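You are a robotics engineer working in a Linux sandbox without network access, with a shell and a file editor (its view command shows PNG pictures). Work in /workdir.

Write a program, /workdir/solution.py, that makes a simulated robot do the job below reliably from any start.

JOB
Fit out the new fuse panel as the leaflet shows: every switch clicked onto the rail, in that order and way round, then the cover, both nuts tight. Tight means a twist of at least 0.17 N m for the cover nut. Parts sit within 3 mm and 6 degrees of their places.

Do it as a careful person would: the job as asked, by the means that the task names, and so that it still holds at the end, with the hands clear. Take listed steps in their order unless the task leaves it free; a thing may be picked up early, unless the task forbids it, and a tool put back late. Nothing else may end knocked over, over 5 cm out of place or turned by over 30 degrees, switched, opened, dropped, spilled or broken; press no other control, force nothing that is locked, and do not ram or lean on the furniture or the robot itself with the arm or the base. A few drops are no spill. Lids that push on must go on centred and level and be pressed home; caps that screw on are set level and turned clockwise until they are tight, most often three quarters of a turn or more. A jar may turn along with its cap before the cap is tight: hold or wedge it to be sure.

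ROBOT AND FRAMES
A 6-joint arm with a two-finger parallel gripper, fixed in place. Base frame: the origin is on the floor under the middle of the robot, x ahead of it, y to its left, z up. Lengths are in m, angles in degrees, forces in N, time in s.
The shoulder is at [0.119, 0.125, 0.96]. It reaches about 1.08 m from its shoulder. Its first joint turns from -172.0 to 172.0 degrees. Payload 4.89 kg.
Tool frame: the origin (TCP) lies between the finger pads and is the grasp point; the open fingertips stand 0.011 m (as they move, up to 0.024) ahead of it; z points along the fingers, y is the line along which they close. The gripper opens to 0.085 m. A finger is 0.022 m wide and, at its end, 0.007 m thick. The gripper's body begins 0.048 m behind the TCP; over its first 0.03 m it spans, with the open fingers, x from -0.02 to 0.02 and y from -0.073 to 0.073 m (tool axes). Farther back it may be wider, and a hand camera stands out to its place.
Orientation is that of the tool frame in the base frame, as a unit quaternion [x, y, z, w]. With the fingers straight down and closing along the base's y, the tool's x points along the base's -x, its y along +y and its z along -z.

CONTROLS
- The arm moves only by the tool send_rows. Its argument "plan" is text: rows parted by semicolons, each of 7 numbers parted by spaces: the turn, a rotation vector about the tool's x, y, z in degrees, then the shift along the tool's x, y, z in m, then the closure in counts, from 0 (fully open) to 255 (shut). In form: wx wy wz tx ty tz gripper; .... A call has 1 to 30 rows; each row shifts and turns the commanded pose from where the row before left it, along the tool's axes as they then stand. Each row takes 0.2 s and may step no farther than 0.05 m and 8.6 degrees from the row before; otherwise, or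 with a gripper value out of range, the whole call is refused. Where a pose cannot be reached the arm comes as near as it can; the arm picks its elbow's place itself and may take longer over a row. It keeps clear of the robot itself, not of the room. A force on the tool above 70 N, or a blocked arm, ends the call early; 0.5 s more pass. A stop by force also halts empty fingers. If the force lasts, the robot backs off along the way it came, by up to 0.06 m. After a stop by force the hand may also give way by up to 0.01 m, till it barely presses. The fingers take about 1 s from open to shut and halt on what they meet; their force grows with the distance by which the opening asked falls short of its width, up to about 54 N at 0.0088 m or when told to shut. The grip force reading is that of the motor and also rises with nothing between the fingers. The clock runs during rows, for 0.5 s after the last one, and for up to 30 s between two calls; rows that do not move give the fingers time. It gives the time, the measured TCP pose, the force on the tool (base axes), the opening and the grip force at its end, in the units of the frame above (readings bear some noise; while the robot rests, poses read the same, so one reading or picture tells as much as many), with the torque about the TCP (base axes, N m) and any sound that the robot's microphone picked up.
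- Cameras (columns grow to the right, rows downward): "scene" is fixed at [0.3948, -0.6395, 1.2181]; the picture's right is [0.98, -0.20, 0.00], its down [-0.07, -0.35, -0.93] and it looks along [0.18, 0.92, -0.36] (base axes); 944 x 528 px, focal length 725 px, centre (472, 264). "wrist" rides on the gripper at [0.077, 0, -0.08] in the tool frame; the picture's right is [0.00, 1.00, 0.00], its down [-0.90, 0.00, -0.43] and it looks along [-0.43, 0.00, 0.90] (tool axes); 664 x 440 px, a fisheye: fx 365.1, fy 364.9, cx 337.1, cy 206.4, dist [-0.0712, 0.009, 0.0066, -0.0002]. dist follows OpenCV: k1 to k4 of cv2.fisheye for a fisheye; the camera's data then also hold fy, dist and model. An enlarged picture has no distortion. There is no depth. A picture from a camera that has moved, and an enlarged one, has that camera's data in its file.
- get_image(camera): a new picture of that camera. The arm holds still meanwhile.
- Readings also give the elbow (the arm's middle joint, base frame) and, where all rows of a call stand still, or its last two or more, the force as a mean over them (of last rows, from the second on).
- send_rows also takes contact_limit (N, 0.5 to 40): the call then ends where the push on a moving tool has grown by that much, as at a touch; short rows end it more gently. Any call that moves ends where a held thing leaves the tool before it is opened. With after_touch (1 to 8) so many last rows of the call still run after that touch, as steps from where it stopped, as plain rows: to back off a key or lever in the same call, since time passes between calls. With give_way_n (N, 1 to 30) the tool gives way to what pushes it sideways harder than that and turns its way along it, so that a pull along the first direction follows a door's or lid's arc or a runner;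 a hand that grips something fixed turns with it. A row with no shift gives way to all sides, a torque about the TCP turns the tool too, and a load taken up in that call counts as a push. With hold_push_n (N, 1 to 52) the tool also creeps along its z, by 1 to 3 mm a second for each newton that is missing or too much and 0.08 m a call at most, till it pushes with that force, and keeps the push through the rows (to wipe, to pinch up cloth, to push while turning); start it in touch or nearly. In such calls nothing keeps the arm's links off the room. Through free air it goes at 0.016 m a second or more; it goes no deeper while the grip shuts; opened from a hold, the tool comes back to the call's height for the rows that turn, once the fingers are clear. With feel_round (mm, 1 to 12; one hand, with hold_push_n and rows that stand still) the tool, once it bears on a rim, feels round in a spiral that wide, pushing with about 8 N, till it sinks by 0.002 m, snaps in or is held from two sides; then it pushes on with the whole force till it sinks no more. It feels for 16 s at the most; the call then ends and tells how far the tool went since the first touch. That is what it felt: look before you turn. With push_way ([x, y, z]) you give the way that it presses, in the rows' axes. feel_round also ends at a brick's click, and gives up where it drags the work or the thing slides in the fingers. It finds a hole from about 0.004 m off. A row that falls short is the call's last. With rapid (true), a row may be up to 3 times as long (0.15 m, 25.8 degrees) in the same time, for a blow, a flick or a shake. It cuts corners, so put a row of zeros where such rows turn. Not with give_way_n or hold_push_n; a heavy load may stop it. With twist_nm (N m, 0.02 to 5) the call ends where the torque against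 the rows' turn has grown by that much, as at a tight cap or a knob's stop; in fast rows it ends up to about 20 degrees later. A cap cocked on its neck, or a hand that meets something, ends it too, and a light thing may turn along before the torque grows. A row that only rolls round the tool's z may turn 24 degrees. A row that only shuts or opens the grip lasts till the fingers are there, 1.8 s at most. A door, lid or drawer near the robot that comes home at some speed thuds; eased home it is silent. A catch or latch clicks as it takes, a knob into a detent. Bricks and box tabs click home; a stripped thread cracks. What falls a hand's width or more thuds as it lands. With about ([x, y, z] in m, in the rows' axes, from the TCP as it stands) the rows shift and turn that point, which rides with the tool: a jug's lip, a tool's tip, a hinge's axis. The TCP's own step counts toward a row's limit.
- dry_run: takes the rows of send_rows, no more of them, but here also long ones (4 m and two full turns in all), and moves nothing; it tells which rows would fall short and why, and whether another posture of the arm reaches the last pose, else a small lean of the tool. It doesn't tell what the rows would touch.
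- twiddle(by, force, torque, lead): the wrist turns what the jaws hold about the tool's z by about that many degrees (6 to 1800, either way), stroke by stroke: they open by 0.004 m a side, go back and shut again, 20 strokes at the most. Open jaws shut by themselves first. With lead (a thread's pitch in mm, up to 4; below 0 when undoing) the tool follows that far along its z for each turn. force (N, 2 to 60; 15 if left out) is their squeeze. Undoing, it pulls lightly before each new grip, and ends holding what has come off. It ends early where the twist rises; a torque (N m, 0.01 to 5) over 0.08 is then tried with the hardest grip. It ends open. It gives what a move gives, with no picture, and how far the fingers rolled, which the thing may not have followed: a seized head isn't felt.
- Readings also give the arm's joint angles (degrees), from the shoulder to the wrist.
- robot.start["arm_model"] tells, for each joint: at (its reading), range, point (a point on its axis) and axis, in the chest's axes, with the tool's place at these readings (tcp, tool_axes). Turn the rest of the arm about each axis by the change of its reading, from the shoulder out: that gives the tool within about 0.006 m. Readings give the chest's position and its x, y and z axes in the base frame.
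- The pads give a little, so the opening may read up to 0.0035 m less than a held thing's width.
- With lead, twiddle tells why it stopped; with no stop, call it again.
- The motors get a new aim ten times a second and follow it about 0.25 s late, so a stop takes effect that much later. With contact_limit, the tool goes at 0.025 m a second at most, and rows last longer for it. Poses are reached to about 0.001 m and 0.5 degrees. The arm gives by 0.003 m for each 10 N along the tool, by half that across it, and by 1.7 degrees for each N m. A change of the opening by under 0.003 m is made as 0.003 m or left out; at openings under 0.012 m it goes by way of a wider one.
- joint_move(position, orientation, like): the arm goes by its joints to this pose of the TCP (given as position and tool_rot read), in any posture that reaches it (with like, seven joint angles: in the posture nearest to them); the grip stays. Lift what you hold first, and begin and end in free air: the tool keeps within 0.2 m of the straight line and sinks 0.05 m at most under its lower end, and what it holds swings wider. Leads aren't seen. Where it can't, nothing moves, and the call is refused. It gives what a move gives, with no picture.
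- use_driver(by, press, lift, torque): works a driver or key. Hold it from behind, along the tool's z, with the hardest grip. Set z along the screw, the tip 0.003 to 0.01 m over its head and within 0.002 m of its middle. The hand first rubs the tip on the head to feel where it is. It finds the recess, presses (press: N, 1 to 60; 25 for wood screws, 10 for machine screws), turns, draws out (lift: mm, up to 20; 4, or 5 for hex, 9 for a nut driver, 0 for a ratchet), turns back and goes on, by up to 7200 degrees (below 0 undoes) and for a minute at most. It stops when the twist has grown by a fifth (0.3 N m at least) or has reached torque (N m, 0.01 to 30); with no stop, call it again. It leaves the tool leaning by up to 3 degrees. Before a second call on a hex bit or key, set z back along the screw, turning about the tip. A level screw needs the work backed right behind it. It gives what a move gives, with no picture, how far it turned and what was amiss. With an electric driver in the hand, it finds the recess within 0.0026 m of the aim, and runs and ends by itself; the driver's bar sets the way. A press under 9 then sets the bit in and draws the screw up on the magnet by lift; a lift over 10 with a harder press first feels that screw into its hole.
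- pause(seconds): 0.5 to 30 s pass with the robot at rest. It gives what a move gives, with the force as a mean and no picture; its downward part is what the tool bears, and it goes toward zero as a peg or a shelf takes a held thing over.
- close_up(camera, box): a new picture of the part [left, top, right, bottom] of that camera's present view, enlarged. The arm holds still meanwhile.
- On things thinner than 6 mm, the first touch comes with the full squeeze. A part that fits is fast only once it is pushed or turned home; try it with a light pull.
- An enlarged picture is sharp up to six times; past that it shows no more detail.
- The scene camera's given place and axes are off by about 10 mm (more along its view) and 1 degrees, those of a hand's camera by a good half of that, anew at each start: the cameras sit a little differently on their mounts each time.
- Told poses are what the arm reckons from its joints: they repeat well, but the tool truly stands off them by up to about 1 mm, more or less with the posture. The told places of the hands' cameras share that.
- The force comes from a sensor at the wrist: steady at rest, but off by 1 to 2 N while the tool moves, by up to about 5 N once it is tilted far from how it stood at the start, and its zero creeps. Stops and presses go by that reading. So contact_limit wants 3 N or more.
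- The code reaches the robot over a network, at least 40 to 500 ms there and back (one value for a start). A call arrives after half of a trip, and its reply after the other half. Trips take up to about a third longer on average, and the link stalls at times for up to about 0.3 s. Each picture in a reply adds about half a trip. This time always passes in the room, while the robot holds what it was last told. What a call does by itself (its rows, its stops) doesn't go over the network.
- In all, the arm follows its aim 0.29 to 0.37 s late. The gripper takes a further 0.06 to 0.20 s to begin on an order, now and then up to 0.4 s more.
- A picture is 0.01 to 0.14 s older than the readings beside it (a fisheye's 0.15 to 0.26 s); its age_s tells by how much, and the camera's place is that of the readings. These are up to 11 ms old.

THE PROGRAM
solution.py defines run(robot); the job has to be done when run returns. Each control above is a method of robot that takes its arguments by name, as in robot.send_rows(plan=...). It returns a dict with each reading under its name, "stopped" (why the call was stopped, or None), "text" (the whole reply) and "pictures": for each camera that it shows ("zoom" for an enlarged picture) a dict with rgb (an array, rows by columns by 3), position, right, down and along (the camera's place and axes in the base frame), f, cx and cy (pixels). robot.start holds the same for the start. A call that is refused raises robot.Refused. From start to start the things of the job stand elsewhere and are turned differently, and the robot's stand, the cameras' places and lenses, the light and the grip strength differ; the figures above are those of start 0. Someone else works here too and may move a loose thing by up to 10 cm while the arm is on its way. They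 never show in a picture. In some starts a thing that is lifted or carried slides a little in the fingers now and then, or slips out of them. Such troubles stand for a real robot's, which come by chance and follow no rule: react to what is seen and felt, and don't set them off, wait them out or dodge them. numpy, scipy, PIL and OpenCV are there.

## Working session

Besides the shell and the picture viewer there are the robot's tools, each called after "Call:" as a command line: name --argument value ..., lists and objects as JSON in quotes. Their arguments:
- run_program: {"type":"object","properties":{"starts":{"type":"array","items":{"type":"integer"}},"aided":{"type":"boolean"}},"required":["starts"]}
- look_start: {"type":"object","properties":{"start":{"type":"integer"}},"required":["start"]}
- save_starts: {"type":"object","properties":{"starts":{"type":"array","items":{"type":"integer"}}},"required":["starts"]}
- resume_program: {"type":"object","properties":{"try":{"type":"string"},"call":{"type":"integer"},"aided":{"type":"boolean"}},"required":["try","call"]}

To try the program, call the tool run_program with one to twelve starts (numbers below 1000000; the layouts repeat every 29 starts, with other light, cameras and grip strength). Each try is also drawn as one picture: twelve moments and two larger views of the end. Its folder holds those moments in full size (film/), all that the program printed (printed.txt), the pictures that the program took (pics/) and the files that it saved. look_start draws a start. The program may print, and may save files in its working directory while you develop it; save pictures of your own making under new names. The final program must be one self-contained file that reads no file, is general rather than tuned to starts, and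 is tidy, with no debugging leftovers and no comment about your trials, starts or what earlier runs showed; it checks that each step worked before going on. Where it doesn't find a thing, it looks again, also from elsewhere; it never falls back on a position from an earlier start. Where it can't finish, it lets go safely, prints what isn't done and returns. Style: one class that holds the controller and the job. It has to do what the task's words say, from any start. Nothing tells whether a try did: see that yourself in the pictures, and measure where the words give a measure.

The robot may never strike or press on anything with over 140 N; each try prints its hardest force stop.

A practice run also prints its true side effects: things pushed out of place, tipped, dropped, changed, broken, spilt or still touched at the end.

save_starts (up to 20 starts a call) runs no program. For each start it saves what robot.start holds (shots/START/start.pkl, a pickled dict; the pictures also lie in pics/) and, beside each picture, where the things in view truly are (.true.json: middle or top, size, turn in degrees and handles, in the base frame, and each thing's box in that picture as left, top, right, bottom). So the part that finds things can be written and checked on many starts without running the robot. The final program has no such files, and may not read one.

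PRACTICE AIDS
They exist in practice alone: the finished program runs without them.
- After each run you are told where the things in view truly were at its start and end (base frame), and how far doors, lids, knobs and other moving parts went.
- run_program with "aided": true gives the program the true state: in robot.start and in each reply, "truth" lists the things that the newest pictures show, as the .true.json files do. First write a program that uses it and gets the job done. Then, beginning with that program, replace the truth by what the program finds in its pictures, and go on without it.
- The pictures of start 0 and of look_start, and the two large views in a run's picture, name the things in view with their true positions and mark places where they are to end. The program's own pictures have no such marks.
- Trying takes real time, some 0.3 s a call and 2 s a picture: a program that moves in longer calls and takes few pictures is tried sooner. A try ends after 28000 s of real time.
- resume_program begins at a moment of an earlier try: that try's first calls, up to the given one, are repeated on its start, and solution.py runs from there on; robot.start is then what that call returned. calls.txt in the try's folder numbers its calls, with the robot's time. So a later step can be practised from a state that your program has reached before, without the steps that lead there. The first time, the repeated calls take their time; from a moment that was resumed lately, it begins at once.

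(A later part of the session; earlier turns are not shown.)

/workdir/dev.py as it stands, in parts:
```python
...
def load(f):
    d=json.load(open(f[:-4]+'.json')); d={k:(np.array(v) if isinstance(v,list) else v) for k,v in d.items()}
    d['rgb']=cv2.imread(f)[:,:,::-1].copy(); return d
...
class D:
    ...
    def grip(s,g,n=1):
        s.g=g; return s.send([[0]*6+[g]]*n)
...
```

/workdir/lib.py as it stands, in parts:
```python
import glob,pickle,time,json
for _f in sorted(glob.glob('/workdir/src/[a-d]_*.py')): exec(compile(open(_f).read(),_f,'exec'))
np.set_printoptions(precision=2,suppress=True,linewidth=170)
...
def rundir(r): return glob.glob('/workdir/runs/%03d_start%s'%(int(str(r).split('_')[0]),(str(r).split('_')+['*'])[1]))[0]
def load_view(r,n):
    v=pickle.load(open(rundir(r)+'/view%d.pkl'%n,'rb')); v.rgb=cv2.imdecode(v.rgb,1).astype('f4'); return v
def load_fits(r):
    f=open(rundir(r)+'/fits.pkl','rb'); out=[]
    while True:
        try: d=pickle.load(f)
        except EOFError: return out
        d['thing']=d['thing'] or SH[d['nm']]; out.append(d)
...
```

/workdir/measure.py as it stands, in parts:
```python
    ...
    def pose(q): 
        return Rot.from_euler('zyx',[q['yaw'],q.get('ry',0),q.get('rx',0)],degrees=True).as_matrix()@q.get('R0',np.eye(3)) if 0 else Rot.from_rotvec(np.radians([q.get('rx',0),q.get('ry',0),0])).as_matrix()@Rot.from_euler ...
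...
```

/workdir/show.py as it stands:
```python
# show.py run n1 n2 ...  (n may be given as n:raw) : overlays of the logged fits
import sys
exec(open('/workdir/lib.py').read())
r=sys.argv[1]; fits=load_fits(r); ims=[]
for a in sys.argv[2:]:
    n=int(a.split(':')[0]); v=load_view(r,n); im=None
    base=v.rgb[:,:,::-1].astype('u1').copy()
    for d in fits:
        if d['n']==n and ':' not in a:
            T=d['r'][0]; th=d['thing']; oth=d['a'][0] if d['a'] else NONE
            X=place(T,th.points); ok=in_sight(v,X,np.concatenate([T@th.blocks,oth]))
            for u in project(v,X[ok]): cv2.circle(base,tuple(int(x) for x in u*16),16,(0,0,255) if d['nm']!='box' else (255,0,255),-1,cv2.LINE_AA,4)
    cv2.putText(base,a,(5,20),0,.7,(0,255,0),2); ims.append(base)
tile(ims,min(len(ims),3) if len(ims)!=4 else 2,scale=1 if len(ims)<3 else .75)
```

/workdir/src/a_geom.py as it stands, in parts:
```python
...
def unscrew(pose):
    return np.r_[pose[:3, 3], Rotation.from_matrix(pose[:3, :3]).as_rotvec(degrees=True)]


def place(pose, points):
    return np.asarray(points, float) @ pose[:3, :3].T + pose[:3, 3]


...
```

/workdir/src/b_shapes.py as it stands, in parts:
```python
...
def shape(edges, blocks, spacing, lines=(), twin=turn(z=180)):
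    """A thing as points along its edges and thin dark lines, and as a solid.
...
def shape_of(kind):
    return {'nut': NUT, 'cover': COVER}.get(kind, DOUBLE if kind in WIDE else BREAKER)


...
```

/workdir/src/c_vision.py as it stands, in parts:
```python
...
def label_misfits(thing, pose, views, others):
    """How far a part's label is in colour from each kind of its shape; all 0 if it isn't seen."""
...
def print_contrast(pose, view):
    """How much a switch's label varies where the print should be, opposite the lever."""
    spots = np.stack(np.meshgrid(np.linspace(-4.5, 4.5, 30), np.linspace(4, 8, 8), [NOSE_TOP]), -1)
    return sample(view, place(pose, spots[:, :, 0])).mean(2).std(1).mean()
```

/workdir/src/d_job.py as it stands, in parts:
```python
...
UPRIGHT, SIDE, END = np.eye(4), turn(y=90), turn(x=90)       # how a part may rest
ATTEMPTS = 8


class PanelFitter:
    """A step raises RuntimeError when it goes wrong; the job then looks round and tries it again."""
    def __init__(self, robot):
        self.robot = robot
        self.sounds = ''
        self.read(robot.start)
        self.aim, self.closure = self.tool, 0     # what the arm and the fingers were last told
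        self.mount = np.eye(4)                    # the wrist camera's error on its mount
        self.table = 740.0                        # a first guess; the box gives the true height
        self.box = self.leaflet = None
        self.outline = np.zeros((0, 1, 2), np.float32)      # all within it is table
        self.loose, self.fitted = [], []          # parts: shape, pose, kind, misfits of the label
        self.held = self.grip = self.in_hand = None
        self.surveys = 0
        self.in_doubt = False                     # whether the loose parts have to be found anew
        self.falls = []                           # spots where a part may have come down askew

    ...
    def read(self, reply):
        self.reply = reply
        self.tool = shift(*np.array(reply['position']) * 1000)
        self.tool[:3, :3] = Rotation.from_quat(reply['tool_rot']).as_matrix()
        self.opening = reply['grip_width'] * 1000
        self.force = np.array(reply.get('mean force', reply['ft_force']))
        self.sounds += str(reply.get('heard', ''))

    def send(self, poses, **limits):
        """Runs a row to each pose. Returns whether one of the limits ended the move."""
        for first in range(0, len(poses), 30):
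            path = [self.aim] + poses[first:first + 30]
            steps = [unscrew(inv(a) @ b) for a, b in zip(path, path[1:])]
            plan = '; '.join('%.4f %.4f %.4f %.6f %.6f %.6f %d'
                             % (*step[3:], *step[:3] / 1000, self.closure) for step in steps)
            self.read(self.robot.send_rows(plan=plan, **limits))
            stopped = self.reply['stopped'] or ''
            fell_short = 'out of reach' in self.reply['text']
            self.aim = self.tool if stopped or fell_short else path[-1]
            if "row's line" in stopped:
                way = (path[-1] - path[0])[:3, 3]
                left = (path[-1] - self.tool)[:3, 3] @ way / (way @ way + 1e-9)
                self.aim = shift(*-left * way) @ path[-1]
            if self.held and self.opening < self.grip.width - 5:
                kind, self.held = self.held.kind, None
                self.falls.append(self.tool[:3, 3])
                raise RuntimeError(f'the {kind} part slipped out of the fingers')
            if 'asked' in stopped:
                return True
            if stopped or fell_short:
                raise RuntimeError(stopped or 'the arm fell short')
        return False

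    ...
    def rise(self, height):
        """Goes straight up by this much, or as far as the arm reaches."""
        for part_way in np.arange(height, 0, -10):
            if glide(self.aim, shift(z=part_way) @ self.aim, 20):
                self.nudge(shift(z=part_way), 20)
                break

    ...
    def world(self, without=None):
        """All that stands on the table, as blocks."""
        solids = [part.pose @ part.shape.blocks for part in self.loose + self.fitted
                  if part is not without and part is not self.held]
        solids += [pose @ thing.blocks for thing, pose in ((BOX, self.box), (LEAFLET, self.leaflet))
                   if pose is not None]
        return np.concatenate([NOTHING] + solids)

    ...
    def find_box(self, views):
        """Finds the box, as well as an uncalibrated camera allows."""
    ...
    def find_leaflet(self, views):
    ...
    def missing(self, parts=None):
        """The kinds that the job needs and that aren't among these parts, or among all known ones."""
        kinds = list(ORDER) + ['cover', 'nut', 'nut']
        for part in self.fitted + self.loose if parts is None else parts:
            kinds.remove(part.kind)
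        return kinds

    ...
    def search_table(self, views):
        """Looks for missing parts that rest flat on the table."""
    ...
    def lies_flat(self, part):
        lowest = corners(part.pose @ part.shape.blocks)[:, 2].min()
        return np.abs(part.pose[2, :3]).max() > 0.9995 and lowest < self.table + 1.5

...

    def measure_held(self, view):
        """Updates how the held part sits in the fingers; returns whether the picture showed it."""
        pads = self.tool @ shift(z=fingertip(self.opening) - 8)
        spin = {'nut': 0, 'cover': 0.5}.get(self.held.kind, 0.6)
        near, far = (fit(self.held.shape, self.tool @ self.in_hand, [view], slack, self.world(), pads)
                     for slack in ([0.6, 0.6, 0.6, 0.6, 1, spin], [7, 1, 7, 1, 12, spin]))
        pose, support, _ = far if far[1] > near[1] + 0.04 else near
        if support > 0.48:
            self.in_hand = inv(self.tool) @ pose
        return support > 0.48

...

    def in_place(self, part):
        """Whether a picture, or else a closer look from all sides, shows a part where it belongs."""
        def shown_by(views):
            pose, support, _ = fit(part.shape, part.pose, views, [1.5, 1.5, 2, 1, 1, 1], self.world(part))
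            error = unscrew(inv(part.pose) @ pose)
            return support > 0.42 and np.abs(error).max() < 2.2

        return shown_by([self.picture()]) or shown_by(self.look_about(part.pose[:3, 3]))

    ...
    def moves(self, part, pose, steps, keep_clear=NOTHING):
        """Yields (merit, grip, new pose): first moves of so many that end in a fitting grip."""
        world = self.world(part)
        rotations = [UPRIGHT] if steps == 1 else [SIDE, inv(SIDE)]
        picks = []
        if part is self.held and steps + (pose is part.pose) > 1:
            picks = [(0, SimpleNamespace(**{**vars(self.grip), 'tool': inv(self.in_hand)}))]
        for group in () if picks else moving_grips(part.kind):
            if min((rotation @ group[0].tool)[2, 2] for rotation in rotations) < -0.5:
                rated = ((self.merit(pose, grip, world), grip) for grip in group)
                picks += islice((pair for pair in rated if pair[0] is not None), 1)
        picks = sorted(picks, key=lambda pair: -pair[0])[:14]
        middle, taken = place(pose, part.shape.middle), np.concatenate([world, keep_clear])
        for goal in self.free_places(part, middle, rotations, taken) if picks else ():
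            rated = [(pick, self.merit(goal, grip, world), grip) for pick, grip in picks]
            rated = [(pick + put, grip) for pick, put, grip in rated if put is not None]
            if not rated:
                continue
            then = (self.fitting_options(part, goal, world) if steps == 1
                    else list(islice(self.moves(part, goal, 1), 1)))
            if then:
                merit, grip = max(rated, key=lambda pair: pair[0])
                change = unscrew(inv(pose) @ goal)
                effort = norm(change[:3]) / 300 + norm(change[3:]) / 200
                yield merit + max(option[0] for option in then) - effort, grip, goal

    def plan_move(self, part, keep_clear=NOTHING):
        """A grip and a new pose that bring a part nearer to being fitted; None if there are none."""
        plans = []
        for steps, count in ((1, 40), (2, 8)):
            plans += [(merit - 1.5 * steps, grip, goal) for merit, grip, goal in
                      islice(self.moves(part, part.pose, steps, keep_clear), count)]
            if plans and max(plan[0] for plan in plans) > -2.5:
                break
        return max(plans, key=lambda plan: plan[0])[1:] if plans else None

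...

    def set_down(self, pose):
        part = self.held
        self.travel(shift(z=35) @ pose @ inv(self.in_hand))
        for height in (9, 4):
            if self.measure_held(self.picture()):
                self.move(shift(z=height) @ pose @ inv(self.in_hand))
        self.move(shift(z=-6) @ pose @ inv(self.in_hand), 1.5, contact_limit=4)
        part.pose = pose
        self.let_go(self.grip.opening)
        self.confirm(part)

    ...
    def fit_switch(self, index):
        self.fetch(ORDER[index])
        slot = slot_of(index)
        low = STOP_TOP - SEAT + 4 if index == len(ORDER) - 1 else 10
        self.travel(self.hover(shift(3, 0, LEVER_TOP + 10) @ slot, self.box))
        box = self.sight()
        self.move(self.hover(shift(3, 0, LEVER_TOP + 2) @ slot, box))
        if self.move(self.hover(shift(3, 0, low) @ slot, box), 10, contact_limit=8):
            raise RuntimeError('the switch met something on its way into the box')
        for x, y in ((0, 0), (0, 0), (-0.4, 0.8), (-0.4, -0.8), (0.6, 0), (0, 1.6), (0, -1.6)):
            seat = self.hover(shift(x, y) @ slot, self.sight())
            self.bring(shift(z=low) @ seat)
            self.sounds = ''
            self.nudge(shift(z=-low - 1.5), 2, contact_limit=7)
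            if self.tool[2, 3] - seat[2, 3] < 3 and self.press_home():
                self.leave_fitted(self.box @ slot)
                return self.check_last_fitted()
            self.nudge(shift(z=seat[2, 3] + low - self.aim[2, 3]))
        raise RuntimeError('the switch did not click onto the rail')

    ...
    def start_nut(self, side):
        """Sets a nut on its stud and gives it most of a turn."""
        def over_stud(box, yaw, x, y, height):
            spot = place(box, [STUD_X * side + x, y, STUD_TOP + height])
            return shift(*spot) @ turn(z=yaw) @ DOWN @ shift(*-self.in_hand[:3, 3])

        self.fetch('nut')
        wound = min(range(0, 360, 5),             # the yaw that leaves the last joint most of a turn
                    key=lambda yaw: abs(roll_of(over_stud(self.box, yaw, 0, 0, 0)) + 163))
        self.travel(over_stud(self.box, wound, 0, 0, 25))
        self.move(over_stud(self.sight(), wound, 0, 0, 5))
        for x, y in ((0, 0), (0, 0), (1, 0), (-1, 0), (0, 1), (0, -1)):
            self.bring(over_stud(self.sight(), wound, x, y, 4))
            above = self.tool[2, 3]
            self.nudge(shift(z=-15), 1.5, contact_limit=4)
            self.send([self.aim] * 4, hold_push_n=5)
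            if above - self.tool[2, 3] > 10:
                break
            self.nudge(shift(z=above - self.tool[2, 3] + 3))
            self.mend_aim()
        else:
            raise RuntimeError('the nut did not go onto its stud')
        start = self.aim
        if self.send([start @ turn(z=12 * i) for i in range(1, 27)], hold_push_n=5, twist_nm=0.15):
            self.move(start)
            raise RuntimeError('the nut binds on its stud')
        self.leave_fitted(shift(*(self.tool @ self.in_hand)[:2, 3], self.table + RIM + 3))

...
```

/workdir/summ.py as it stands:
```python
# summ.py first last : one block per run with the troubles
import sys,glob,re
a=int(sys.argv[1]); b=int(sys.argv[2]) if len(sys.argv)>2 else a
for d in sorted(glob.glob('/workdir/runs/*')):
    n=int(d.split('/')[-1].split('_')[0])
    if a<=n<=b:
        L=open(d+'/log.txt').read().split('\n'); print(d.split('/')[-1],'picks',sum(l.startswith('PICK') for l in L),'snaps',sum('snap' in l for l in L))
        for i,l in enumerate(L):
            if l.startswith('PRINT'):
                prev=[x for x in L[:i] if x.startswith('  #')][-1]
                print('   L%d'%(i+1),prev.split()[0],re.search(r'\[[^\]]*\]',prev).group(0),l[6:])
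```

```bash
cd /workdir && python3 - <<'EOF'
p='/workdir/src/d_job.py'; s=open(p).read()
s=s.replace("if part is self.held and steps + (pose is part.pose) > 1:","if part is self.held and pose is part.pose:")
s=s.replace('''        self.box = self.leaflet = None
        self.mount = np.eye(4)
        self.rise(''','''        self.box = self.leaflet = None
        self.mount, self.table = np.eye(4), TABLE
        self.rise(''')
s=s.replace("ATTEMPTS = 8\n","TABLE = 740.0                                                # a first guess; the box gives the height\nATTEMPTS = 8\n")
s=s.replace('''        self.table = 740.0                        # a first guess; the box gives the true height
        self.box = self.leaflet = None
''','''        self.table, self.box, self.leaflet = TABLE, None, None
''')
open(p,'w').write(s)
EOF
cat > harness.py <<'EOF'
# development wrapper: logs to log.txt in the run folder, saves views and state snapshots
import glob,pickle,time,traceback,builtins,copy,os,json
for _f in sorted(glob.glob('/workdir/src/[a-d]_*.py')): exec(compile(open(_f).read(),_f,'exec'))
np.set_printoptions(precision=2,suppress=True,linewidth=200)
LOG=open('log.txt','a',buffering=1)
def log(*a): builtins.print(*a,file=LOG)
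def print(*a): builtins.print(*a); log('PRINT',*a)
_fit=fit
FITLOG=[False]; QUIET=[0]; FITS=open('fits.pkl','ab')
def fit(thing,pose,views,slack,*a,**k):
    r=_fit(thing,pose,views,slack,*a,**k)
    if FITLOG[0] and r[2]:
        nm={id(BREAKER):'brk',id(DOUBLE):'dbl',id(NUT):'nut',id(COVER):'cov',id(LEAFLET):'leaf'}.get(id(thing),'box')
        pickle.dump(dict(n=views[0].n,nm=nm,thing=thing if nm=='box' else None,pose=pose,slack=slack,a=a,k=k,r=r,by=FITLOG[0]),FITS); FITS.flush()
        log('      fit',nm,'sup %.2f n %d'%r[1:],unscrew(inv(pose)@r[0]))
    return r
class Counter:
    def __init__(s,r): s.r=r; s.n=0; s.start=r.start; s.Refused=r.Refused; s.open_from=None
    def __getattr__(s,k):
        f=getattr(s.r,k)
        def g(**kw):
            s.n+=1
            if s.open_from is not None and k=='send_rows':
                rows=kw['plan'].split('; '); i,c=s.open_from
                kw['plan']='; '.join(r if j<len(rows)-i else r.rsplit(' ',1)[0]+' %d'%c for j,r in enumerate(rows))
            return f(**kw)
        return g
def packed(views): return [SimpleNamespace(**{**vars(v),'rgb':cv2.imencode('.png',v.rgb.astype('u1'))[1]}) for v in views]
class Dev(PanelFitter):
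    drops={}        # step name -> where to open the fingers on the carry to the box: 'box', 'any'
    def __init__(s,robot):
        PanelFitter.__init__(s,Counter(robot)); s.stock=0; s.step=None
        s.rng=np.random.default_rng(int(os.getcwd().split('start')[-1].split('_')[0])+1000*int(os.getcwd().split('/')[-1][:3]))
    def rel(s,T): return T if s.box is None else inv(s.box)@T
    def state(s): return {k:v for k,v in vars(s).items() if k not in('robot','reply','drops','rng')}
    def inject(s,poses):
        how=s.drops.pop(s.step)
        P=np.array([s.rel(p)[:3,3] for p in poses]); ok=np.flatnonzero((abs(P[:,0])<190)&(abs(P[:,1])<100) if how=='box' else np.ones(len(P),bool))
        ok=ok[np.r_[True,norm(np.diff(P[ok],axis=0),axis=1)>8]]
        i=max(int(s.rng.choice(ok)),1); part=s.held; grip=s.grip
        log('INJECT',s.step,P[i].round())
        if i>25: PanelFitter.send(s,poses[:i-25]); poses=poses[i-25:]; i=25
        s.held=None; s.robot.open_from=(len(poses[:i+3])-i+1,int(255*(1-(grip.width+14)/85)))
        try: PanelFitter.send(s,poses[:i+3])
        finally: s.robot.open_from=None
        s.held=part; PanelFitter.send(s,[s.aim]*2)
    def send(s,poses,**k):
        if s.held and s.step in s.drops and len(poses)>6 and not k and abs(s.rel(poses[-1])[0,3])<150 and abs(s.rel(poses[-1])[1,3])<70 and norm((poses[0]-poses[-1])[:2,3])>50: s.inject(poses)
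        try: return PanelFitter.send(s,poses,**k)
        finally:
            r=s.reply; T=s.rel(s.tool); R=np.eye(3) if s.box is None else s.box[:3,:3]
            if not QUIET[0] or r['stopped'] or 'out of reach' in r['text']: log('  #%d t%.0f'%(s.robot.n,r['time']),len(poses),k or '',T[:3,3].round(1),'lag',((s.tool[:3,3]-s.aim[:3,3])@R).round(1),unscrew(s.tool@inv(s.aim))[3:]@R,'F',(s.force@R).round(1),'w%.1f'%s.opening,r.get('heard',''),(r['stopped'] or '')[:50],'SHORT' if 'out of reach' in r['text'] else '','M%.2f'%r['moment'][2] if 'twist_nm' in k else '')
    def picture(s):
        v=PanelFitter.picture(s); v.n=s.robot.n; v.tool=s.tool
        pickle.dump(packed([v])[0],open('view%d.pkl'%v.n,'wb'))
        return v
    def look_from(s,poses):
        QUIET[0]+=1
        try: return PanelFitter.look_from(s,poses)
        finally: QUIET[0]-=1
    def look_about(s,spot):
        views=PanelFitter.look_about(s,spot)
        pickle.dump(([v.n for v in views],s.state(),spot),open('about%d.pkl'%s.robot.n,'wb')); log('ABOUT #%d'%s.robot.n,len(views),place(inv(s.box),spot).round())
        return views
    def snapshot(s,tag): pickle.dump(s.state(),open('state_%s_%d.pkl'%(tag,s.robot.n),'wb'))
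    def restore(s,path):
        path=glob.glob(path)[0]; d=pickle.load(open(path,'rb')); vars(s).update(d); s.robot.n=int(path[:-4].split('_')[-1])
        for p in s.loose+s.fitted: p.shape=shape_of(p.kind)
    def attempt(s,name,step):
        s.step=name
        if name in s.skip: return True
        s.snapshot(name.replace(' ','-')); log('STEP #%d'%s.robot.n,name)
        return PanelFitter.attempt(s,name,step)
    skip=()
    def adopt(s,guesses,views):
        n=len(s.loose); t=time.time(); PanelFitter.adopt(s,guesses,views)
        log('   adopt %.0fs'%(time.time()-t),[(p.kind,s.rel(p.pose)[:3,3].round().tolist(),*([] if s.lies_flat(p) else [p.pose[2,:3].round(2).tolist()])) for p in s.loose[n:]])
    def inspect(s,part,view):
        k=part.kind; before=part.pose
        r=PanelFitter.inspect(s,part,view)
        log('   inspect',r,k,part.kind,{a:round(float(b),2) for a,b in label_misfits(part.shape,part.pose,[view],s.world(part)).items()},'print %.0f %.0f'%(print_contrast(part.pose,view),print_contrast(part.pose@part.shape.twin,view)))
        pickle.dump(dict(n=view.n,pose=part.pose,kind=part.kind,others=s.world(part)),open('inspect.pkl','ab'))
        return r
    def take_stock(s,views):
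        t=time.time(); s.stock+=1
        pickle.dump(([v.n for v in views],s.state()),open('stock%d.pkl'%s.stock,'wb'))
        PanelFitter.take_stock(s,views)
        log('STOCK %.1fs'%(time.time()-t),'mount',unscrew(s.mount),'box',s.box[:3,3],'missing',s.missing())
def _wrap(name,fits=False,snap=False):
    base=getattr(PanelFitter,name)
    def f(s,*a,**k):
        if snap: s.snapshot(name)
        log(name.upper(),'#%d'%s.robot.n,*[getattr(x,'kind',x) for x in a if isinstance(x,(int,str)) or hasattr(x,'kind')]); t=time.time()
        old=FITLOG[0]; FITLOG[0]=fits and name
        try: r=base(s,*a,**k)
        finally: FITLOG[0]=old
        if name=='plan_move': log('   plan %.1fs'%(time.time()-t),*(('width',r[0].width,'grip',unscrew(r[0].tool),'goal',unscrew(s.rel(r[1]))) if r else ['NONE']))
        if name=='measure_held': log('   slide',unscrew(s.in_hand@s.grip.tool),r)
        if name=='in_place': log('   in place',r)
        return r
    setattr(Dev,name,f)
_wrap('recover',snap=True)
for n in('reach','grasp','set_down','plan_move','press_home','let_go'): _wrap(n)
for n in('confirm','sight','measure_held','in_place'): _wrap(n,fits=True)
EOF
cat > tmp/t_stock.py <<'EOF'
exec(open('/workdir/lib.py').read())
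import sys
for r in sys.argv[1:]:
    views,st=pickle.load(open(rundir(r)+'/stock1.pkl','rb'))
    for v in views: v.rgb=v.rgb.astype('f4')
    s=PanelFitter.__new__(PanelFitter); vars(s).update(st); box=s.box; leaf=s.leaflet
    t=time.time(); s.table=740.; s.find_box(views); print(r,'box',unscrew(inv(box)@s.box),'%.0fs'%(time.time()-t)); s.box=box; s.table=box[2,3]
    t=time.time(); s.find_leaflet(views); print('leaf',unscrew(inv(leaf)@s.leaflet),'%.0fs'%(time.time()-t))
    t=time.time(); s.loose=[]; s.search_table(views); print('%.0fs'%(time.time()-t),s.missing(),[(p.kind,(inv(box)@p.pose)[:3,3].round().tolist()) for p in s.loose])
EOF
python3 tmp/t_stock.py 28_5 28_8 28_6
```

```text
28_5 box [-0.13  0.1   0.01  0.1   0.02 -0.01] 1s
leaf [-0.01  0.01 -0.    0.    0.   -0.  ] 0s
11s ['nut'] [('cover', [41.0, -201.0, 0.0]), ('nut', [411.0, -65.0, -0.0]), ('red', [369.0, -202.0, 18.0]), ('yellow', [-345.0, -67.0, 0.0]), ('grey', [-182.0, -148.0, 0.0]), ('blue', [242.0, -115.0, 0.0]), ('orange', [305.0, -197.0, 0.0]), ('black', [-36.0, 117.0, -0.0]), ('green', [280.0, 30.0, 0.0]), ('grey', [386.0, 54.0, 0.0]), ('green', [-252.0, -104.0, 0.0]), ('blue', [-335.0, 129.0, 0.0])]
28_8 box [-0.16 -0.11  0.06 -0.14  0.16  0.  ] 1s
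leaf [-0.03 -0.01  0.    0.    0.   -0.  ] 0s
11s [] [('cover', [-26.0, -177.0, -0.0]), ('nut', [380.0, -123.0, 0.0]), ('red', [211.0, 3.0, 18.0]), ('nut', [-203.0, 49.0, -0.0]), ('black', [-463.0, 61.0, 18.0]), ('green', [319.0, 0.0, 0.0]), ('orange', [307.0, -124.0, 0.0]), ('grey', [407.0, 29.0, -0.0]), ('yellow', [-308.0, -145.0, -0.0]), ('blue', [-313.0, 75.0, 0.0]), ('blue', [208.0, -223.0, 0.0]), ('green', [-237.0, -214.0, -0.0]), ('grey', [-269.0, -23.0, 0.0])]
28_6 box [-0.32  0.27  0.17 -0.04 -0.1  -0.01] 1s
leaf [ 0.02 -0.04 -0.    0.   -0.    0.01] 1s
11s [] [('cover', [31.0, -181.0, -0.0]), ('nut', [-299.0, -147.0, 0.0]), ('nut', [337.0, -66.0, -0.0]), ('black', [-490.0, 8.0, 18.0]), ('grey', [-310.0, -46.0, 0.0]), ('green', [-248.0, -73.0, 0.0]), ('red', [242.0, 4.0, -0.0]), ('green', [333.0, 43.0, 0.0]), ('blue', [-319.0, 55.0, 0.0]), ('grey', [394.0, 20.0, 0.0]), ('blue', [224.0, -176.0, -0.0]), ('orange', [279.0, -151.0, -0.0]), ('yellow', [-224.0, -226.0, 0.0])]
```

Call:
run_program --starts '[6,8,5]'

```text
start 6: the program ran to its end; ended at 1565 s after 685 calls; force stops 0; side effects: none; picture: runs/029_start6/film.png
truly, at the start (base frame, m): fuse panel cover middle [0.474, 0.218, 0.749], turned -50.0 degrees; main switch middle [0.753, 0.2, 0.779], turned -41.0 degrees; earth trip switch middle [0.265, 0.691, 0.758], turned -48.0 degrees; grey breaker middle [0.328, 0.554, 0.779], turned -44.0 degrees; grey breaker middle [0.872, 0.104, 0.779], turned -16.0 degrees; blue breaker middle [0.613, 0.086, 0.779], turned -41.0 degrees; blue breaker middle [0.393, 0.632, 0.779], turned -13.0 degrees; orange breaker middle [0.671, 0.064, 0.779], turned -60.0 degrees; green breaker middle [0.353, 0.491, 0.779], turned -73.0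 degrees; yellow breaker middle [0.262, 0.366, 0.779], turned -58.0 degrees; green breaker middle [0.846, 0.163, 0.779], turned -51.0 degrees; cover nut middle [0.264, 0.475, 0.747], turned 86.0 degrees; cover nut middle [0.771, 0.082, 0.747], turned -103.0 degrees
truly, at the end (base frame, m): fuse panel cover middle [0.579, 0.368, 0.815], turned -45.0 degrees; main switch middle [0.515, 0.432, 0.796], turned -45.0 degrees; earth trip switch middle [0.541, 0.406, 0.796], turned -45.0 degrees; grey breaker middle [0.561, 0.387, 0.796], turned -45.0 degrees; grey breaker middle [0.573, 0.374, 0.796], turned -45.0 degrees; blue breaker middle [0.586, 0.361, 0.796], turned -45.0 degrees; blue breaker middle [0.599, 0.348, 0.796], turned -45.0 degrees; orange breaker middle [0.612, 0.336, 0.796], turned -45.0 degrees; green breaker middle [0.625, 0.323, 0.796], turned -45.0 degrees; yellow breaker middle [0.638, 0.31, 0.796], turned -45.0 degrees; green breaker middle [0.651, 0.297, 0.796], turned -45.0 degrees; cover nut middle [0.484, 0.463, 0.816], turned -32.0 degrees; cover nut middle [0.675, 0.272, 0.816], turned 122.0 degrees; fuse panel leaflet middle [0.822, 0.458, 0.873], turned -52.0 degrees
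starting the right nut: the nut part slipped out of the fingers
starting the right nut: the nut part is not where it was
The panel is fitted out.

start 8: the program ran to its end; ended at 904 s after 372 calls; force stops 0; side effects: none; picture: runs/029_start8/film.png
truly, at the start (base frame, m): fuse panel cover middle [0.507, 0.119, 0.749], turned -46.0 degrees; main switch middle [0.84, 0.076, 0.758], turned -4.0 degrees; earth trip switch middle [0.404, 0.59, 0.758], turned -8.0 degrees; grey breaker middle [0.444, 0.4, 0.779], turned -63.0 degrees; grey breaker middle [0.958, -0.041, 0.779], turned -42.0 degrees; blue breaker middle [0.64, -0.078, 0.779], turned -46.0 degrees; blue breaker middle [0.482, 0.501, 0.779], turned -13.0 degrees; orange breaker middle [0.78, -0.078, 0.779], turned -61.0 degrees; green breaker middle [0.33, 0.244, 0.779], turned -45.0 degrees; yellow breaker middle [0.33, 0.341, 0.779], turned -39.0 degrees; green breaker middle [0.876, 0.001, 0.779], turned -66.0 degrees; cover nut middle [0.541, 0.404, 0.747], turned -127.0 degrees; cover nut middle [0.832, -0.129, 0.747], turned -156.0 degrees
truly, at the end (base frame, m): fuse panel cover middle [0.507, 0.119, 0.749], turned -46.0 degrees; main switch middle [0.84, 0.076, 0.758], turned 151.0 degrees; earth trip switch middle [0.404, 0.59, 0.758], turned -8.0 degrees; grey breaker middle [0.444, 0.4, 0.779], turned -63.0 degrees; grey breaker middle [0.958, -0.041, 0.779], turned -42.0 degrees; blue breaker middle [0.64, -0.078, 0.779], turned -46.0 degrees; blue breaker middle [0.482, 0.501, 0.779], turned -13.0 degrees; orange breaker middle [0.78, -0.078, 0.779], turned -61.0 degrees; green breaker middle [0.33, 0.244, 0.779], turned -45.0 degrees; yellow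 breaker middle [0.33, 0.341, 0.779], turned -39.0 degrees; green breaker middle [0.876, 0.001, 0.779], turned -66.0 degrees; cover nut middle [0.832, -0.129, 0.747], turned -156.0 degrees; fuse panel leaflet middle [0.874, 0.391, 0.873], turned -57.0 degrees
switch 1 (red): the red part is not where it was
switch 1 (red): the red part is not where it was
switch 1 (red): the red part is not where it was
switch 1 (red): the red part is not where it was
switch 1 (red): the red part is not where it was
switch 1 (red): the red part is not where it was
switch 1 (red): the red part is not where it was
switch 1 (red): the red part is not where it was
Not done: switch 1 (red), switch 2 (black), switch 3 (grey), switch 4 (grey), switch 5 (blue), switch 6 (blue), switch 7 (orange), switch 8 (green), switch 9 (yellow), switch 10 (green), the cover, starting the left nut, tightening the left nut, starting the right nut, tightening the right nut

start 5: the program ran to its end; ended at 1369 s after 648 calls; force stops 0; side effects: none; picture: runs/029_start5/film.png
truly, at the start (base frame, m): fuse panel cover middle [0.502, 0.303, 0.749], turned -42.0 degrees; main switch middle [0.746, 0.034, 0.758], turned -71.0 degrees; earth trip switch middle [0.673, 0.581, 0.779], turned -128.0 degrees; grey breaker middle [0.382, 0.498, 0.779], turned -43.0 degrees; grey breaker middle [0.927, 0.239, 0.779], turned -51.0 degrees; blue breaker middle [0.705, 0.222, 0.779], turned -36.0 degrees; blue breaker middle [0.47, 0.801, 0.779], turned -72.0 degrees; orange breaker middle [0.692, 0.119, 0.779], turned -51.0 degrees; green breaker middle [0.363, 0.578, 0.779], turned -27.0 degrees; yellow breaker middle [0.324, 0.671, 0.779], turned -15.0 degrees; green breaker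 middle [0.835, 0.297, 0.779], turned -63.0 degrees; cover nut middle [0.181, 0.57, 0.747], turned -76.0 degrees; cover nut middle [0.86, 0.137, 0.747], turned -98.0 degrees
truly, at the end (base frame, m): fuse panel cover middle [0.616, 0.474, 0.815], turned -45.0 degrees; main switch middle [0.551, 0.538, 0.796], turned -45.0 degrees; earth trip switch middle [0.577, 0.512, 0.796], turned -45.0 degrees; grey breaker middle [0.596, 0.493, 0.796], turned -45.0 degrees; grey breaker middle [0.609, 0.48, 0.796], turned -45.0 degrees; blue breaker middle [0.622, 0.467, 0.796], turned -45.0 degrees; blue breaker middle [0.634, 0.454, 0.796], turned -45.0 degrees; orange breaker middle [0.647, 0.442, 0.796], turned -45.0 degrees; green breaker middle [0.686, 0.403, 0.796], turned -45.0 degrees; yellow breaker middle [0.673, 0.416, 0.796], turned -45.0 degrees; green breaker middle [0.66, 0.429, 0.796], turned -45.0 degrees; cover nut middle [0.711, 0.378, 0.816], turned 143.0 degrees; cover nut middle [0.52, 0.569, 0.816], turned 145.0 degrees; fuse panel leaflet middle [0.852, 0.617, 0.873], turned -41.0 degrees
The panel is fitted out.
```

```bash
cd /workdir && python3 summ.py 29; sed -n 1,60p runs/029_start8/log.txt | cut -c1-220
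```

```text
029_start5 picks 0 snaps 10
   L951 #648 [135.5  -0.3 259.5] The panel is fitted out.
029_start6 picks 0 snaps 10
   L771 #488 [314.3 -59.5 127.4] starting the right nut: the nut part slipped out of the fingers
   L796 #534 [329.8 -65.6  89.6] starting the right nut: the nut part is not where it was
   L960 #685 [134.5  -0.3 260.2] The panel is fitted out.
029_start8 picks 0 snaps 0
   L63 #62 [181.   12.1  90.6] switch 1 (red): the red part is not where it was
   L90 #106 [181.   12.4  90.6] switch 1 (red): the red part is not where it was
   L125 #150 [181.4  11.2  90.8] switch 1 (red): the red part is not where it was
   L152 #194 [181.6  11.8  90.4] switch 1 (red): the red part is not where it was
   L187 #238 [181.7  11.8  90.4] switch 1 (red): the red part is not where it was
   L214 #282 [181.9  11.9  90.4] switch 1 (red): the red part is not where it was
   L249 #326 [181.8  11.2  90.5] switch 1 (red): the red part is not where it was
   L276 #370 [181.7  12.5  90.2] switch 1 (red): the red part is not where it was
   L282 #372 [181.5  12.1 259.9] Not done: switch 1 (red), switch 2 (black), switch 3 (grey), switch 4 (grey), switch 5 (blue), switch 6 (blue), switch 7 (orange), switch 8 (green), switch 9 (yellow), switch 10 (green), the cover, starting the left nut, tightening the left nut, starting the right nut, tightening the right nut
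STEP #0 finding the box and the parts
  #1 t2 4  [ 505.6   65.1 1110.2] lag [0.  0.4 0.2] [0. 0. 0.] F [-0.2 -0.   0.1] w85.0    
  #2 t3 2  [ 505.7   65.  1110.2] lag [0.1 0.3 0.2] [0. 0. 0.] F [-0.   0.  -0.2] w85.0    
   adopt 0s [('cover', [-26.0, -177.0, -0.0])]
   adopt 13s [('red', [211.0, 3.0, 18.0]), ('nut', [380.0, -122.0, 0.0]), ('nut', [-203.0, 49.0, -0.0]), ('black', [-463.0, 61.0, 18.0]), ('green', [319.0, 0.0, 0.0]), ('orange', [307.0, -124.0, 0.0]), ('yellow', [-308.0
   adopt 0s []
STOCK 15.6s mount [ 0.63  2.84 -3.81 -0.45  0.07 -0.3 ] box [650.07 226.08 739.79] missing []
STEP #34 switch 1 (red)
PLAN_MOVE #34 red
   plan 3.8s width 45 grip [  23.57    0.     59.   -103.24   -0.    147.45] goal [277.14  37.81  17.93  11.78 -89.44  11.78]
REACH #34 red
  #35 t78 2  [-11.5  11.1 236.3] lag [ 0.4 -0.   0.7] [-0.25  0.11 -0.14] F [0.7 0.2 0. ] w54.2    
  #36 t82 17  [240.4  28.   97.8] lag [ 0.4  0.2 -0.1] [0.   0.23 0.04] F [ 0.1 -0.6 -0.4] w54.2    
CONFIRM #36 red
      fit dbl sup 0.74 n 232 [-0.44  0.28  0.95  0.07  0.    0.  ]
      fit brk sup 0.62 n 171 [ 1.43  0.89 -0.44  0.   -0.   -0.14]
      fit brk sup 0.76 n 18 [ 0.31  0.42  0.01 -0.   -0.   -1.44]
GRASP #37 red
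  #38 t84 3  [247.8  34.2  72. ] lag [-0.4 -0.3  0.4] [ 0.    0.23 -0.03] F [ 0.3 -0.5 -0.9] w54.2    
  #39 t86 4 {'contact_limit': 6} [256.2  41.   41.2] lag [-0.3 -0.5 -0.3] [ 0.    0.23 -0.03] F [-0.1 -0.5 -0.5] w54.2    
CONFIRM #39 red
      fit dbl sup 0.68 n 230 [-0.46  0.11  0.06 -0.08  0.    0.  ]
      fit brk sup 0.87 n 27 [ 1.55  0.77  0.05 -0.   -0.    0.14]
  #41 t89 2  [256.1  41.   41.5] lag [-0.4 -0.5  0. ] [ 0.    0.23 -0.03] F [ 0.  -0.7 -0.3] w44.9    
  #42 t90 3 {'contact_limit': 40} [256.5  41.3  55.6] lag [-0.  -0.2  0.1] [ 0.08  0.15 -0.03] F [ 0.  -0.7 -2.6] w44.9    
  #43 t92 3  [256.8  41.4  82. ] lag [ 0.3 -0.   0.5] [ 0.08  0.15 -0.03] F [ 0.  -0.6 -2.6] w44.9    
SET_DOWN #43
  #45 t100 31  [220.3  22.8  76.1] lag [-0.5  0.1 -0.4] [-0.08 -0.14  0.01] F [ 0.6  0.8 -1.3] w44.9    
MEASURE_HELD #46
      fit dbl sup 0.64 n 222 [-0.5  -0.68  0.03 -0.26  0.6  -0.02]
      fit dbl sup 0.64 n 222 [-0.51 -0.68  0.03 -0.26  0.62 -0.03]
   slide [-0.49  0.42  0.06  0.26 -0.77  0.24] True
  #47 t102 3  [220.3  22.6  50.1] lag [-0.2 -0.4 -0.3] [0.18 0.13 0.17] F [ 0.6  1.  -1.7] w44.9    
MEASURE_HELD #48
      fit dbl sup 0.71 n 215 [ 0.12  0.26  0.02 -0.02 -0.03  0.07]
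      fit dbl sup 0.71 n 215 [ 0.12  0.26  0.02 -0.03 -0.03  0.07]
   slide [-0.54  0.11 -0.01  0.21 -0.74  0.28] True
  #49 t104 3  [220.3  22.6  45.4] lag [-0.3 -0.1  0.1] [0.12 0.08 0.15] F [ 0.4  0.8 -1.5] w44.9    
  #50 t106 7 {'contact_limit': 4} [220.9  23.3  41.6] lag [0.3 0.5 0. ] [0.12 0.08 0.15] F [0.9 0.9 0.3] w44.9  stopped in row 6: the force on the tool changed by  
LET_GO #50 54
  #51 t108 2  [220.9  23.3  41.6] lag [0.3 0.5 0. ] [0.02 0.02 0.17] F [0.6 0.9 0.4] w54.2    
  #52 t110 6  [239.4  28.6  98.1] lag [-0.2  0.5 -0.1] [0.02 0.02 0.17] F [0.4 0.8 0.5] w54.2    
CONFIRM #52 red
      fit dbl sup 0.75 n 232 [-0.1   0.73  0.26  0.33  0.   -0.  ]
      fit brk sup 0.78 n 52 [ 0.66 -0.26  0.06  0.   -0.    1.39]
PLAN_MOVE #53 red
   plan 0.5s width 45 grip [  20.62    0.     69.9    -0.   -120.     -0.  ] goal [ 240.     35.      0.     -0.     -0.   -104.99]
REACH #53 red
  #54 t112 2  [239.4  28.6  98.1] lag [-0.2  0.5 -0.1] [0.02 0.02 0.17] F [0.4 0.8 0.3] w54.2    
  #56 t121 32  [180.6  11.4  90.4] lag [ 0.2 -0.6 -0.1] [ 0.1  -0.07 -0.08] F [-0.7 -0.9 -0.9] w54.2    
CONFIRM #56 red
      fit dbl sup 0.73 n 196 [-0.4  -0.24 -0.58 -0.02 -0.   -0.  ]
      fit brk sup 0.61 n 109 [ 1.65  0.88 -0.46 -0.   -0.    0.35]
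      fit brk sup 0.54 n 92 [ 1.61  0.42 -0.27 -0.   -0.    0.57]
      fit brk sup 0.68 n 99 [-0.53 -0.15 -0.03 -0.   -0.    1.41]
GRASP #57 red
  #58 t123 3  [195.   15.3  66.3] lag [ 0.6 -0.3  0. ] [ 0.06 -0.06  0.07] F [-0.6 -1.  -1.3] w54.2    
  #59 t125 4 {'contact_limit': 6} [210.1  19.7  39.2] lag [ 0.2 -0.2  0.7] [ 0.1  -0.07 -0.06] F [-0.9 -1.5 -1.2] w54.2    
CONFIRM #59 red
LET_GO #60 54
```

```bash
cd /workdir && grep -n "STEP\|PRINT\|STOCK\|adopt\|ABOUT\|inspect\|in place" runs/029_start6/log.txt | cut -c1-260
```

```text
1:STEP #0 finding the box and the parts
4:   adopt 1s [('cover', [31.0, -181.0, -0.0])]
5:   adopt 10s [('nut', [-299.0, -147.0, 0.0]), ('nut', [337.0, -66.0, -0.0]), ('black', [-490.0, 8.0, 18.0]), ('grey', [-310.0, -46.0, 0.0]), ('green', [-249.0, -73.0, 0.0]), ('red', [242.0, 4.0, -0.0]), ('green', [333.0, 43.0, 0.0]), ('grey', [394.0, 20.0, 0
6:   adopt 0s []
7:STOCK 14.1s mount [ 2.4   1.55  4.93 -0.07  0.16  0.18] box [581.24 367.1  739.96] missing []
8:STEP #34 switch 1 (red)
18:   inspect True red red {'red': 0.08, 'black': 0.5} print 48 2
85:   in place True
86:STEP #79 switch 2 (black)
133:   inspect False black black {'red': 0.45, 'black': 0.04} print 61 1
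140:   inspect True black black {'red': 0.44, 'black': 0.03} print 54 1
179:   in place True
180:STEP #127 switch 3 (grey)
190:   inspect True grey grey {'grey': 0.01, 'blue': 0.28, 'orange': 0.43, 'green': 0.24, 'yellow': 0.41} print 43 1
230:   in place True
231:STEP #151 switch 4 (grey)
239:   inspect True grey grey {'grey': 0.01, 'blue': 0.29, 'orange': 0.43, 'green': 0.23, 'yellow': 0.41} print 42 2
279:   in place True
280:STEP #176 switch 5 (blue)
288:   inspect True blue blue {'grey': 0.35, 'blue': 0.05, 'orange': 0.77, 'green': 0.45, 'yellow': 0.74} print 47 2
324:   in place True
325:STEP #197 switch 6 (blue)
332:   inspect True blue blue {'grey': 0.43, 'blue': 0.14, 'orange': 0.85, 'green': 0.51, 'yellow': 0.82} print 45 1
370:   in place True
371:STEP #221 switch 7 (orange)
378:   inspect True orange orange {'grey': 0.51, 'blue': 0.8, 'orange': 0.09, 'green': 0.54, 'yellow': 0.2} print 32 2
417:   in place True
418:STEP #246 switch 8 (green)
426:   inspect True green green {'grey': 0.23, 'blue': 0.39, 'orange': 0.47, 'green': 0.02, 'yellow': 0.39} print 42 1
465:   in place True
466:STEP #271 switch 9 (yellow)
473:   inspect True yellow yellow {'grey': 0.44, 'blue': 0.73, 'orange': 0.12, 'green': 0.4, 'yellow': 0.03} print 36 2
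512:   in place True
513:STEP #296 switch 10 (green)
520:   inspect True green green {'grey': 0.24, 'blue': 0.41, 'orange': 0.46, 'green': 0.01, 'yellow': 0.38} print 44 2
559:   in place True
560:STEP #321 the cover
566:   inspect True cover cover {'cover': 0.0} print 2 1
599:   in place True
600:STEP #342 starting the left nut
606:   inspect True nut nut {'nut': 0.0} print 1 3
639:STEP #365 tightening the left nut
754:   in place True
755:STEP #478 starting the right nut
761:   inspect True nut nut {'nut': 0.0} print 2 3
771:PRINT starting the right nut: the nut part slipped out of the fingers
776:   adopt 0s []
777:   adopt 1s [('nut', [330.0, -65.0, 0.0])]
778:   adopt 0s []
780:ABOUT #525 7 [314. -60. 127.]
781:STOCK 25.7s mount [ 2.4   1.55  4.93 -0.07  0.16  0.18] box [581.24 367.1  739.96] missing []
787:   inspect True nut nut {'nut': 0.0} print 2 3
796:PRINT starting the right nut: the nut part is not where it was
800:   adopt 0s []
801:   adopt 0s []
802:   adopt 0s []
804:ABOUT #551 7 [330. -66.   0.]
805:   adopt 3s [('nut', [281.0, -39.0, 0.0])]
806:STOCK 23.4s mount [ 2.4   1.55  4.93 -0.07  0.16  0.18] box [581.24 367.1  739.96] missing []
812:   inspect True nut nut {'nut': 0.0} print 1 3
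842:STEP #571 tightening the right nut
957:   in place True
958:STEP #684 withdrawing
960:PRINT The panel is fitted out.
```

```bash
cd /workdir && sed -n 60,63p runs/029_start8/log.txt | cut -c1-220; sed -n 761,812p runs/029_start6/log.txt | cut -c1-200; python3 show.py 29_8 57 60:raw; cp tmp/a.png tmp/b.png; python3 show.py 29_6 529 532
```

```text
LET_GO #60 54
  #61 t127 2  [209.9  19.7  39.1] lag [ 0.  -0.2  0.6] [ 0.1  -0.07 -0.06] F [-0.8 -1.2 -1.1] w54.2    
  #62 t129 6  [181.   12.1  90.6] lag [0.1 0.1 0.1] [ 0.1  -0.07 -0.06] F [-1.  -1.3 -1.2] w54.2    
PRINT switch 1 (red): the red part is not where it was
   inspect True nut nut {'nut': 0.0} print 2 3
GRASP #481 nut
  #482 t1062 3  [337.  -67.4  62. ] lag [-0.1 -0.5  0.3] [ 0.06  0.15 -0.12] F [ 0.1  0.9 -0.1] w33.3    
  #483 t1065 5 {'contact_limit': 6} [337.3 -67.3  30.1] lag [ 0.2 -0.3  0.4] [ 0.17  0.19 -0.12] F [ 0.3  0.8 -0.1] w33.3    
CONFIRM #483 nut
      fit nut sup 0.86 n 70 [-0.07 -0.52 -0.01 -0.   -0.   -0.  ]
  #485 t1067 2  [337.3 -67.3  30.3] lag [ 0.2 -0.3  0.6] [ 0.06  0.15 -0.12] F [0.1 0.8 0.1] w24.0    
  #486 t1069 3 {'contact_limit': 40} [337.2 -67.3  44.2] lag [ 0.1 -0.3  0.5] [ 0.17  0.19 -0.12] F [ 0.2  0.2 -1.1] w24.0    
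  #487 t1071 3  [337.3 -67.   70.8] lag [ 0.2 -0.1  1.1] [ 0.06  0.15 -0.12] F [ 0.2  0.7 -0.8] w24.0    
  #488 t1073 36  [314.3 -59.5 127.4] lag [0. 0. 0.] [-0.  0.  0.] F [ 0.6  0.6 -0.5] w0.0 thud stopped in row 7: the held thing left the tool; th  
PRINT starting the right nut: the nut part slipped out of the fingers
RECOVER #488
  #489 t1075 2  [314.1 -59.5 127.7] lag [-0.2  0.1  0.3] [ 0.16 -0.03  0.  ] F [ 0.5  0.6 -0.4] w6.0    
  #490 t1077 5  [313.8 -59.6 167.2] lag [-0.5 -0.1 -0.2] [0.09 0.07 0.  ] F [ 0.   0.5 -0.8] w6.0    
  #491 t1080 2  [313.8 -59.7 167.1] lag [-0.4 -0.1 -0.3] [0.09 0.07 0.  ] F [ 0.1  0.6 -1. ] w85.3    
   adopt 0s []
   adopt 1s [('nut', [330.0, -65.0, 0.0])]
   adopt 0s []
  #511 t1132 2  [452.8 -94.3 384.3] lag [-0.2 -0.7 -0.4] [-0.09  0.12 -0.29] F [-0.6  0.7 -1.5] w85.3    
ABOUT #525 7 [314. -60. 127.]
STOCK 25.7s mount [ 2.4   1.55  4.93 -0.07  0.16  0.18] box [581.24 367.1  739.96] missing []
REACH #525 nut
  #526 t1162 2  [369.2 -37.1 250. ] lag [ 0.3 -0.4  0.4] [-0.03 -0.3   0.06] F [-0.   0.6 -0.7] w32.5    
  #528 t1171 33  [330.  -65.5  90.5] lag [0.1 0.2 0.8] [-0.02 -0.26  0.03] F [ 0.2  0.9 -0.1] w32.5    
CONFIRM #528 nut
      fit nut sup 0.84 n 71 [-0.15 -0.16 -0.06  0.   -0.   -0.  ]
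   inspect True nut nut {'nut': 0.0} print 2 3
GRASP #529 nut
  #530 t1173 3  [330.  -65.5  61.5] lag [ 0.1  0.5 -0.2] [-0.02 -0.26  0.03] F [ 0.3  0.9 -0.1] w32.5    
  #531 t1176 5 {'contact_limit': 6} [330.1 -65.6  29.9] lag [0.3 0.3 0.2] [-0.02 -0.26  0.03] F [0.1 0.6 0. ] w32.5    
CONFIRM #531 nut
      fit nut sup 0.10 n 70 [ 1.08 -0.41  0.02 -0.   -0.   -0.  ]
LET_GO #532 33
  #533 t1178 2  [330.1 -65.6  30.1] lag [0.3 0.3 0.4] [-0.02 -0.26  0.03] F [ 0.2  0.7 -0. ] w32.5    
  #534 t1181 6  [329.8 -65.6  89.6] lag [ 0.   0.3 -0.1] [-0.02 -0.26  0.03] F [ 0.2  0.7 -0.7] w32.8    
PRINT starting the right nut: the nut part is not where it was
RECOVER #534
  #535 t1183 5  [330.  -65.8 130. ] lag [0.1 0.2 0.3] [-0.02 -0.26  0.03] F [ 0.   0.6 -0.6] w32.5    
  #536 t1185 2  [330.  -65.8 129.9] lag [0.1 0.2 0.2] [-0.02 -0.26  0.03] F [ 0.1  0.7 -0.7] w85.3    
   adopt 0s []
   adopt 0s []
   adopt 0s []
  #537 t1187 2  [330.  -65.8 129.9] lag [0. 0. 0.] [-0.   -0.03  0.  ] F [ 0.   0.7 -0.7] w85.3    
ABOUT #551 7 [330. -66.   0.]
   adopt 3s [('nut', [281.0, -39.0, 0.0])]
STOCK 23.4s mount [ 2.4   1.55  4.93 -0.07  0.16  0.18] box [581.24 367.1  739.96] missing []
REACH #551 nut
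  #552 t1223 2  [385.5 -44.6 249.5] lag [ 0.6 -0.4 -0.1] [-0.27  0.09 -0.13] F [ 0.3  0.5 -0.7] w33.3    
  #553 t1230 27  [282.4 -39.8  89.7] lag [-0.1  0.1 -0.2] [ 0.05 -0.09  0.28] F [ 0.3  0.9 -0.1] w33.3    
CONFIRM #553 nut
      fit nut sup 0.83 n 71 [-0.32 -0.11 -0.05  0.   -0.    0.  ]
   inspect True nut nut {'nut': 0.0} print 1 3
```

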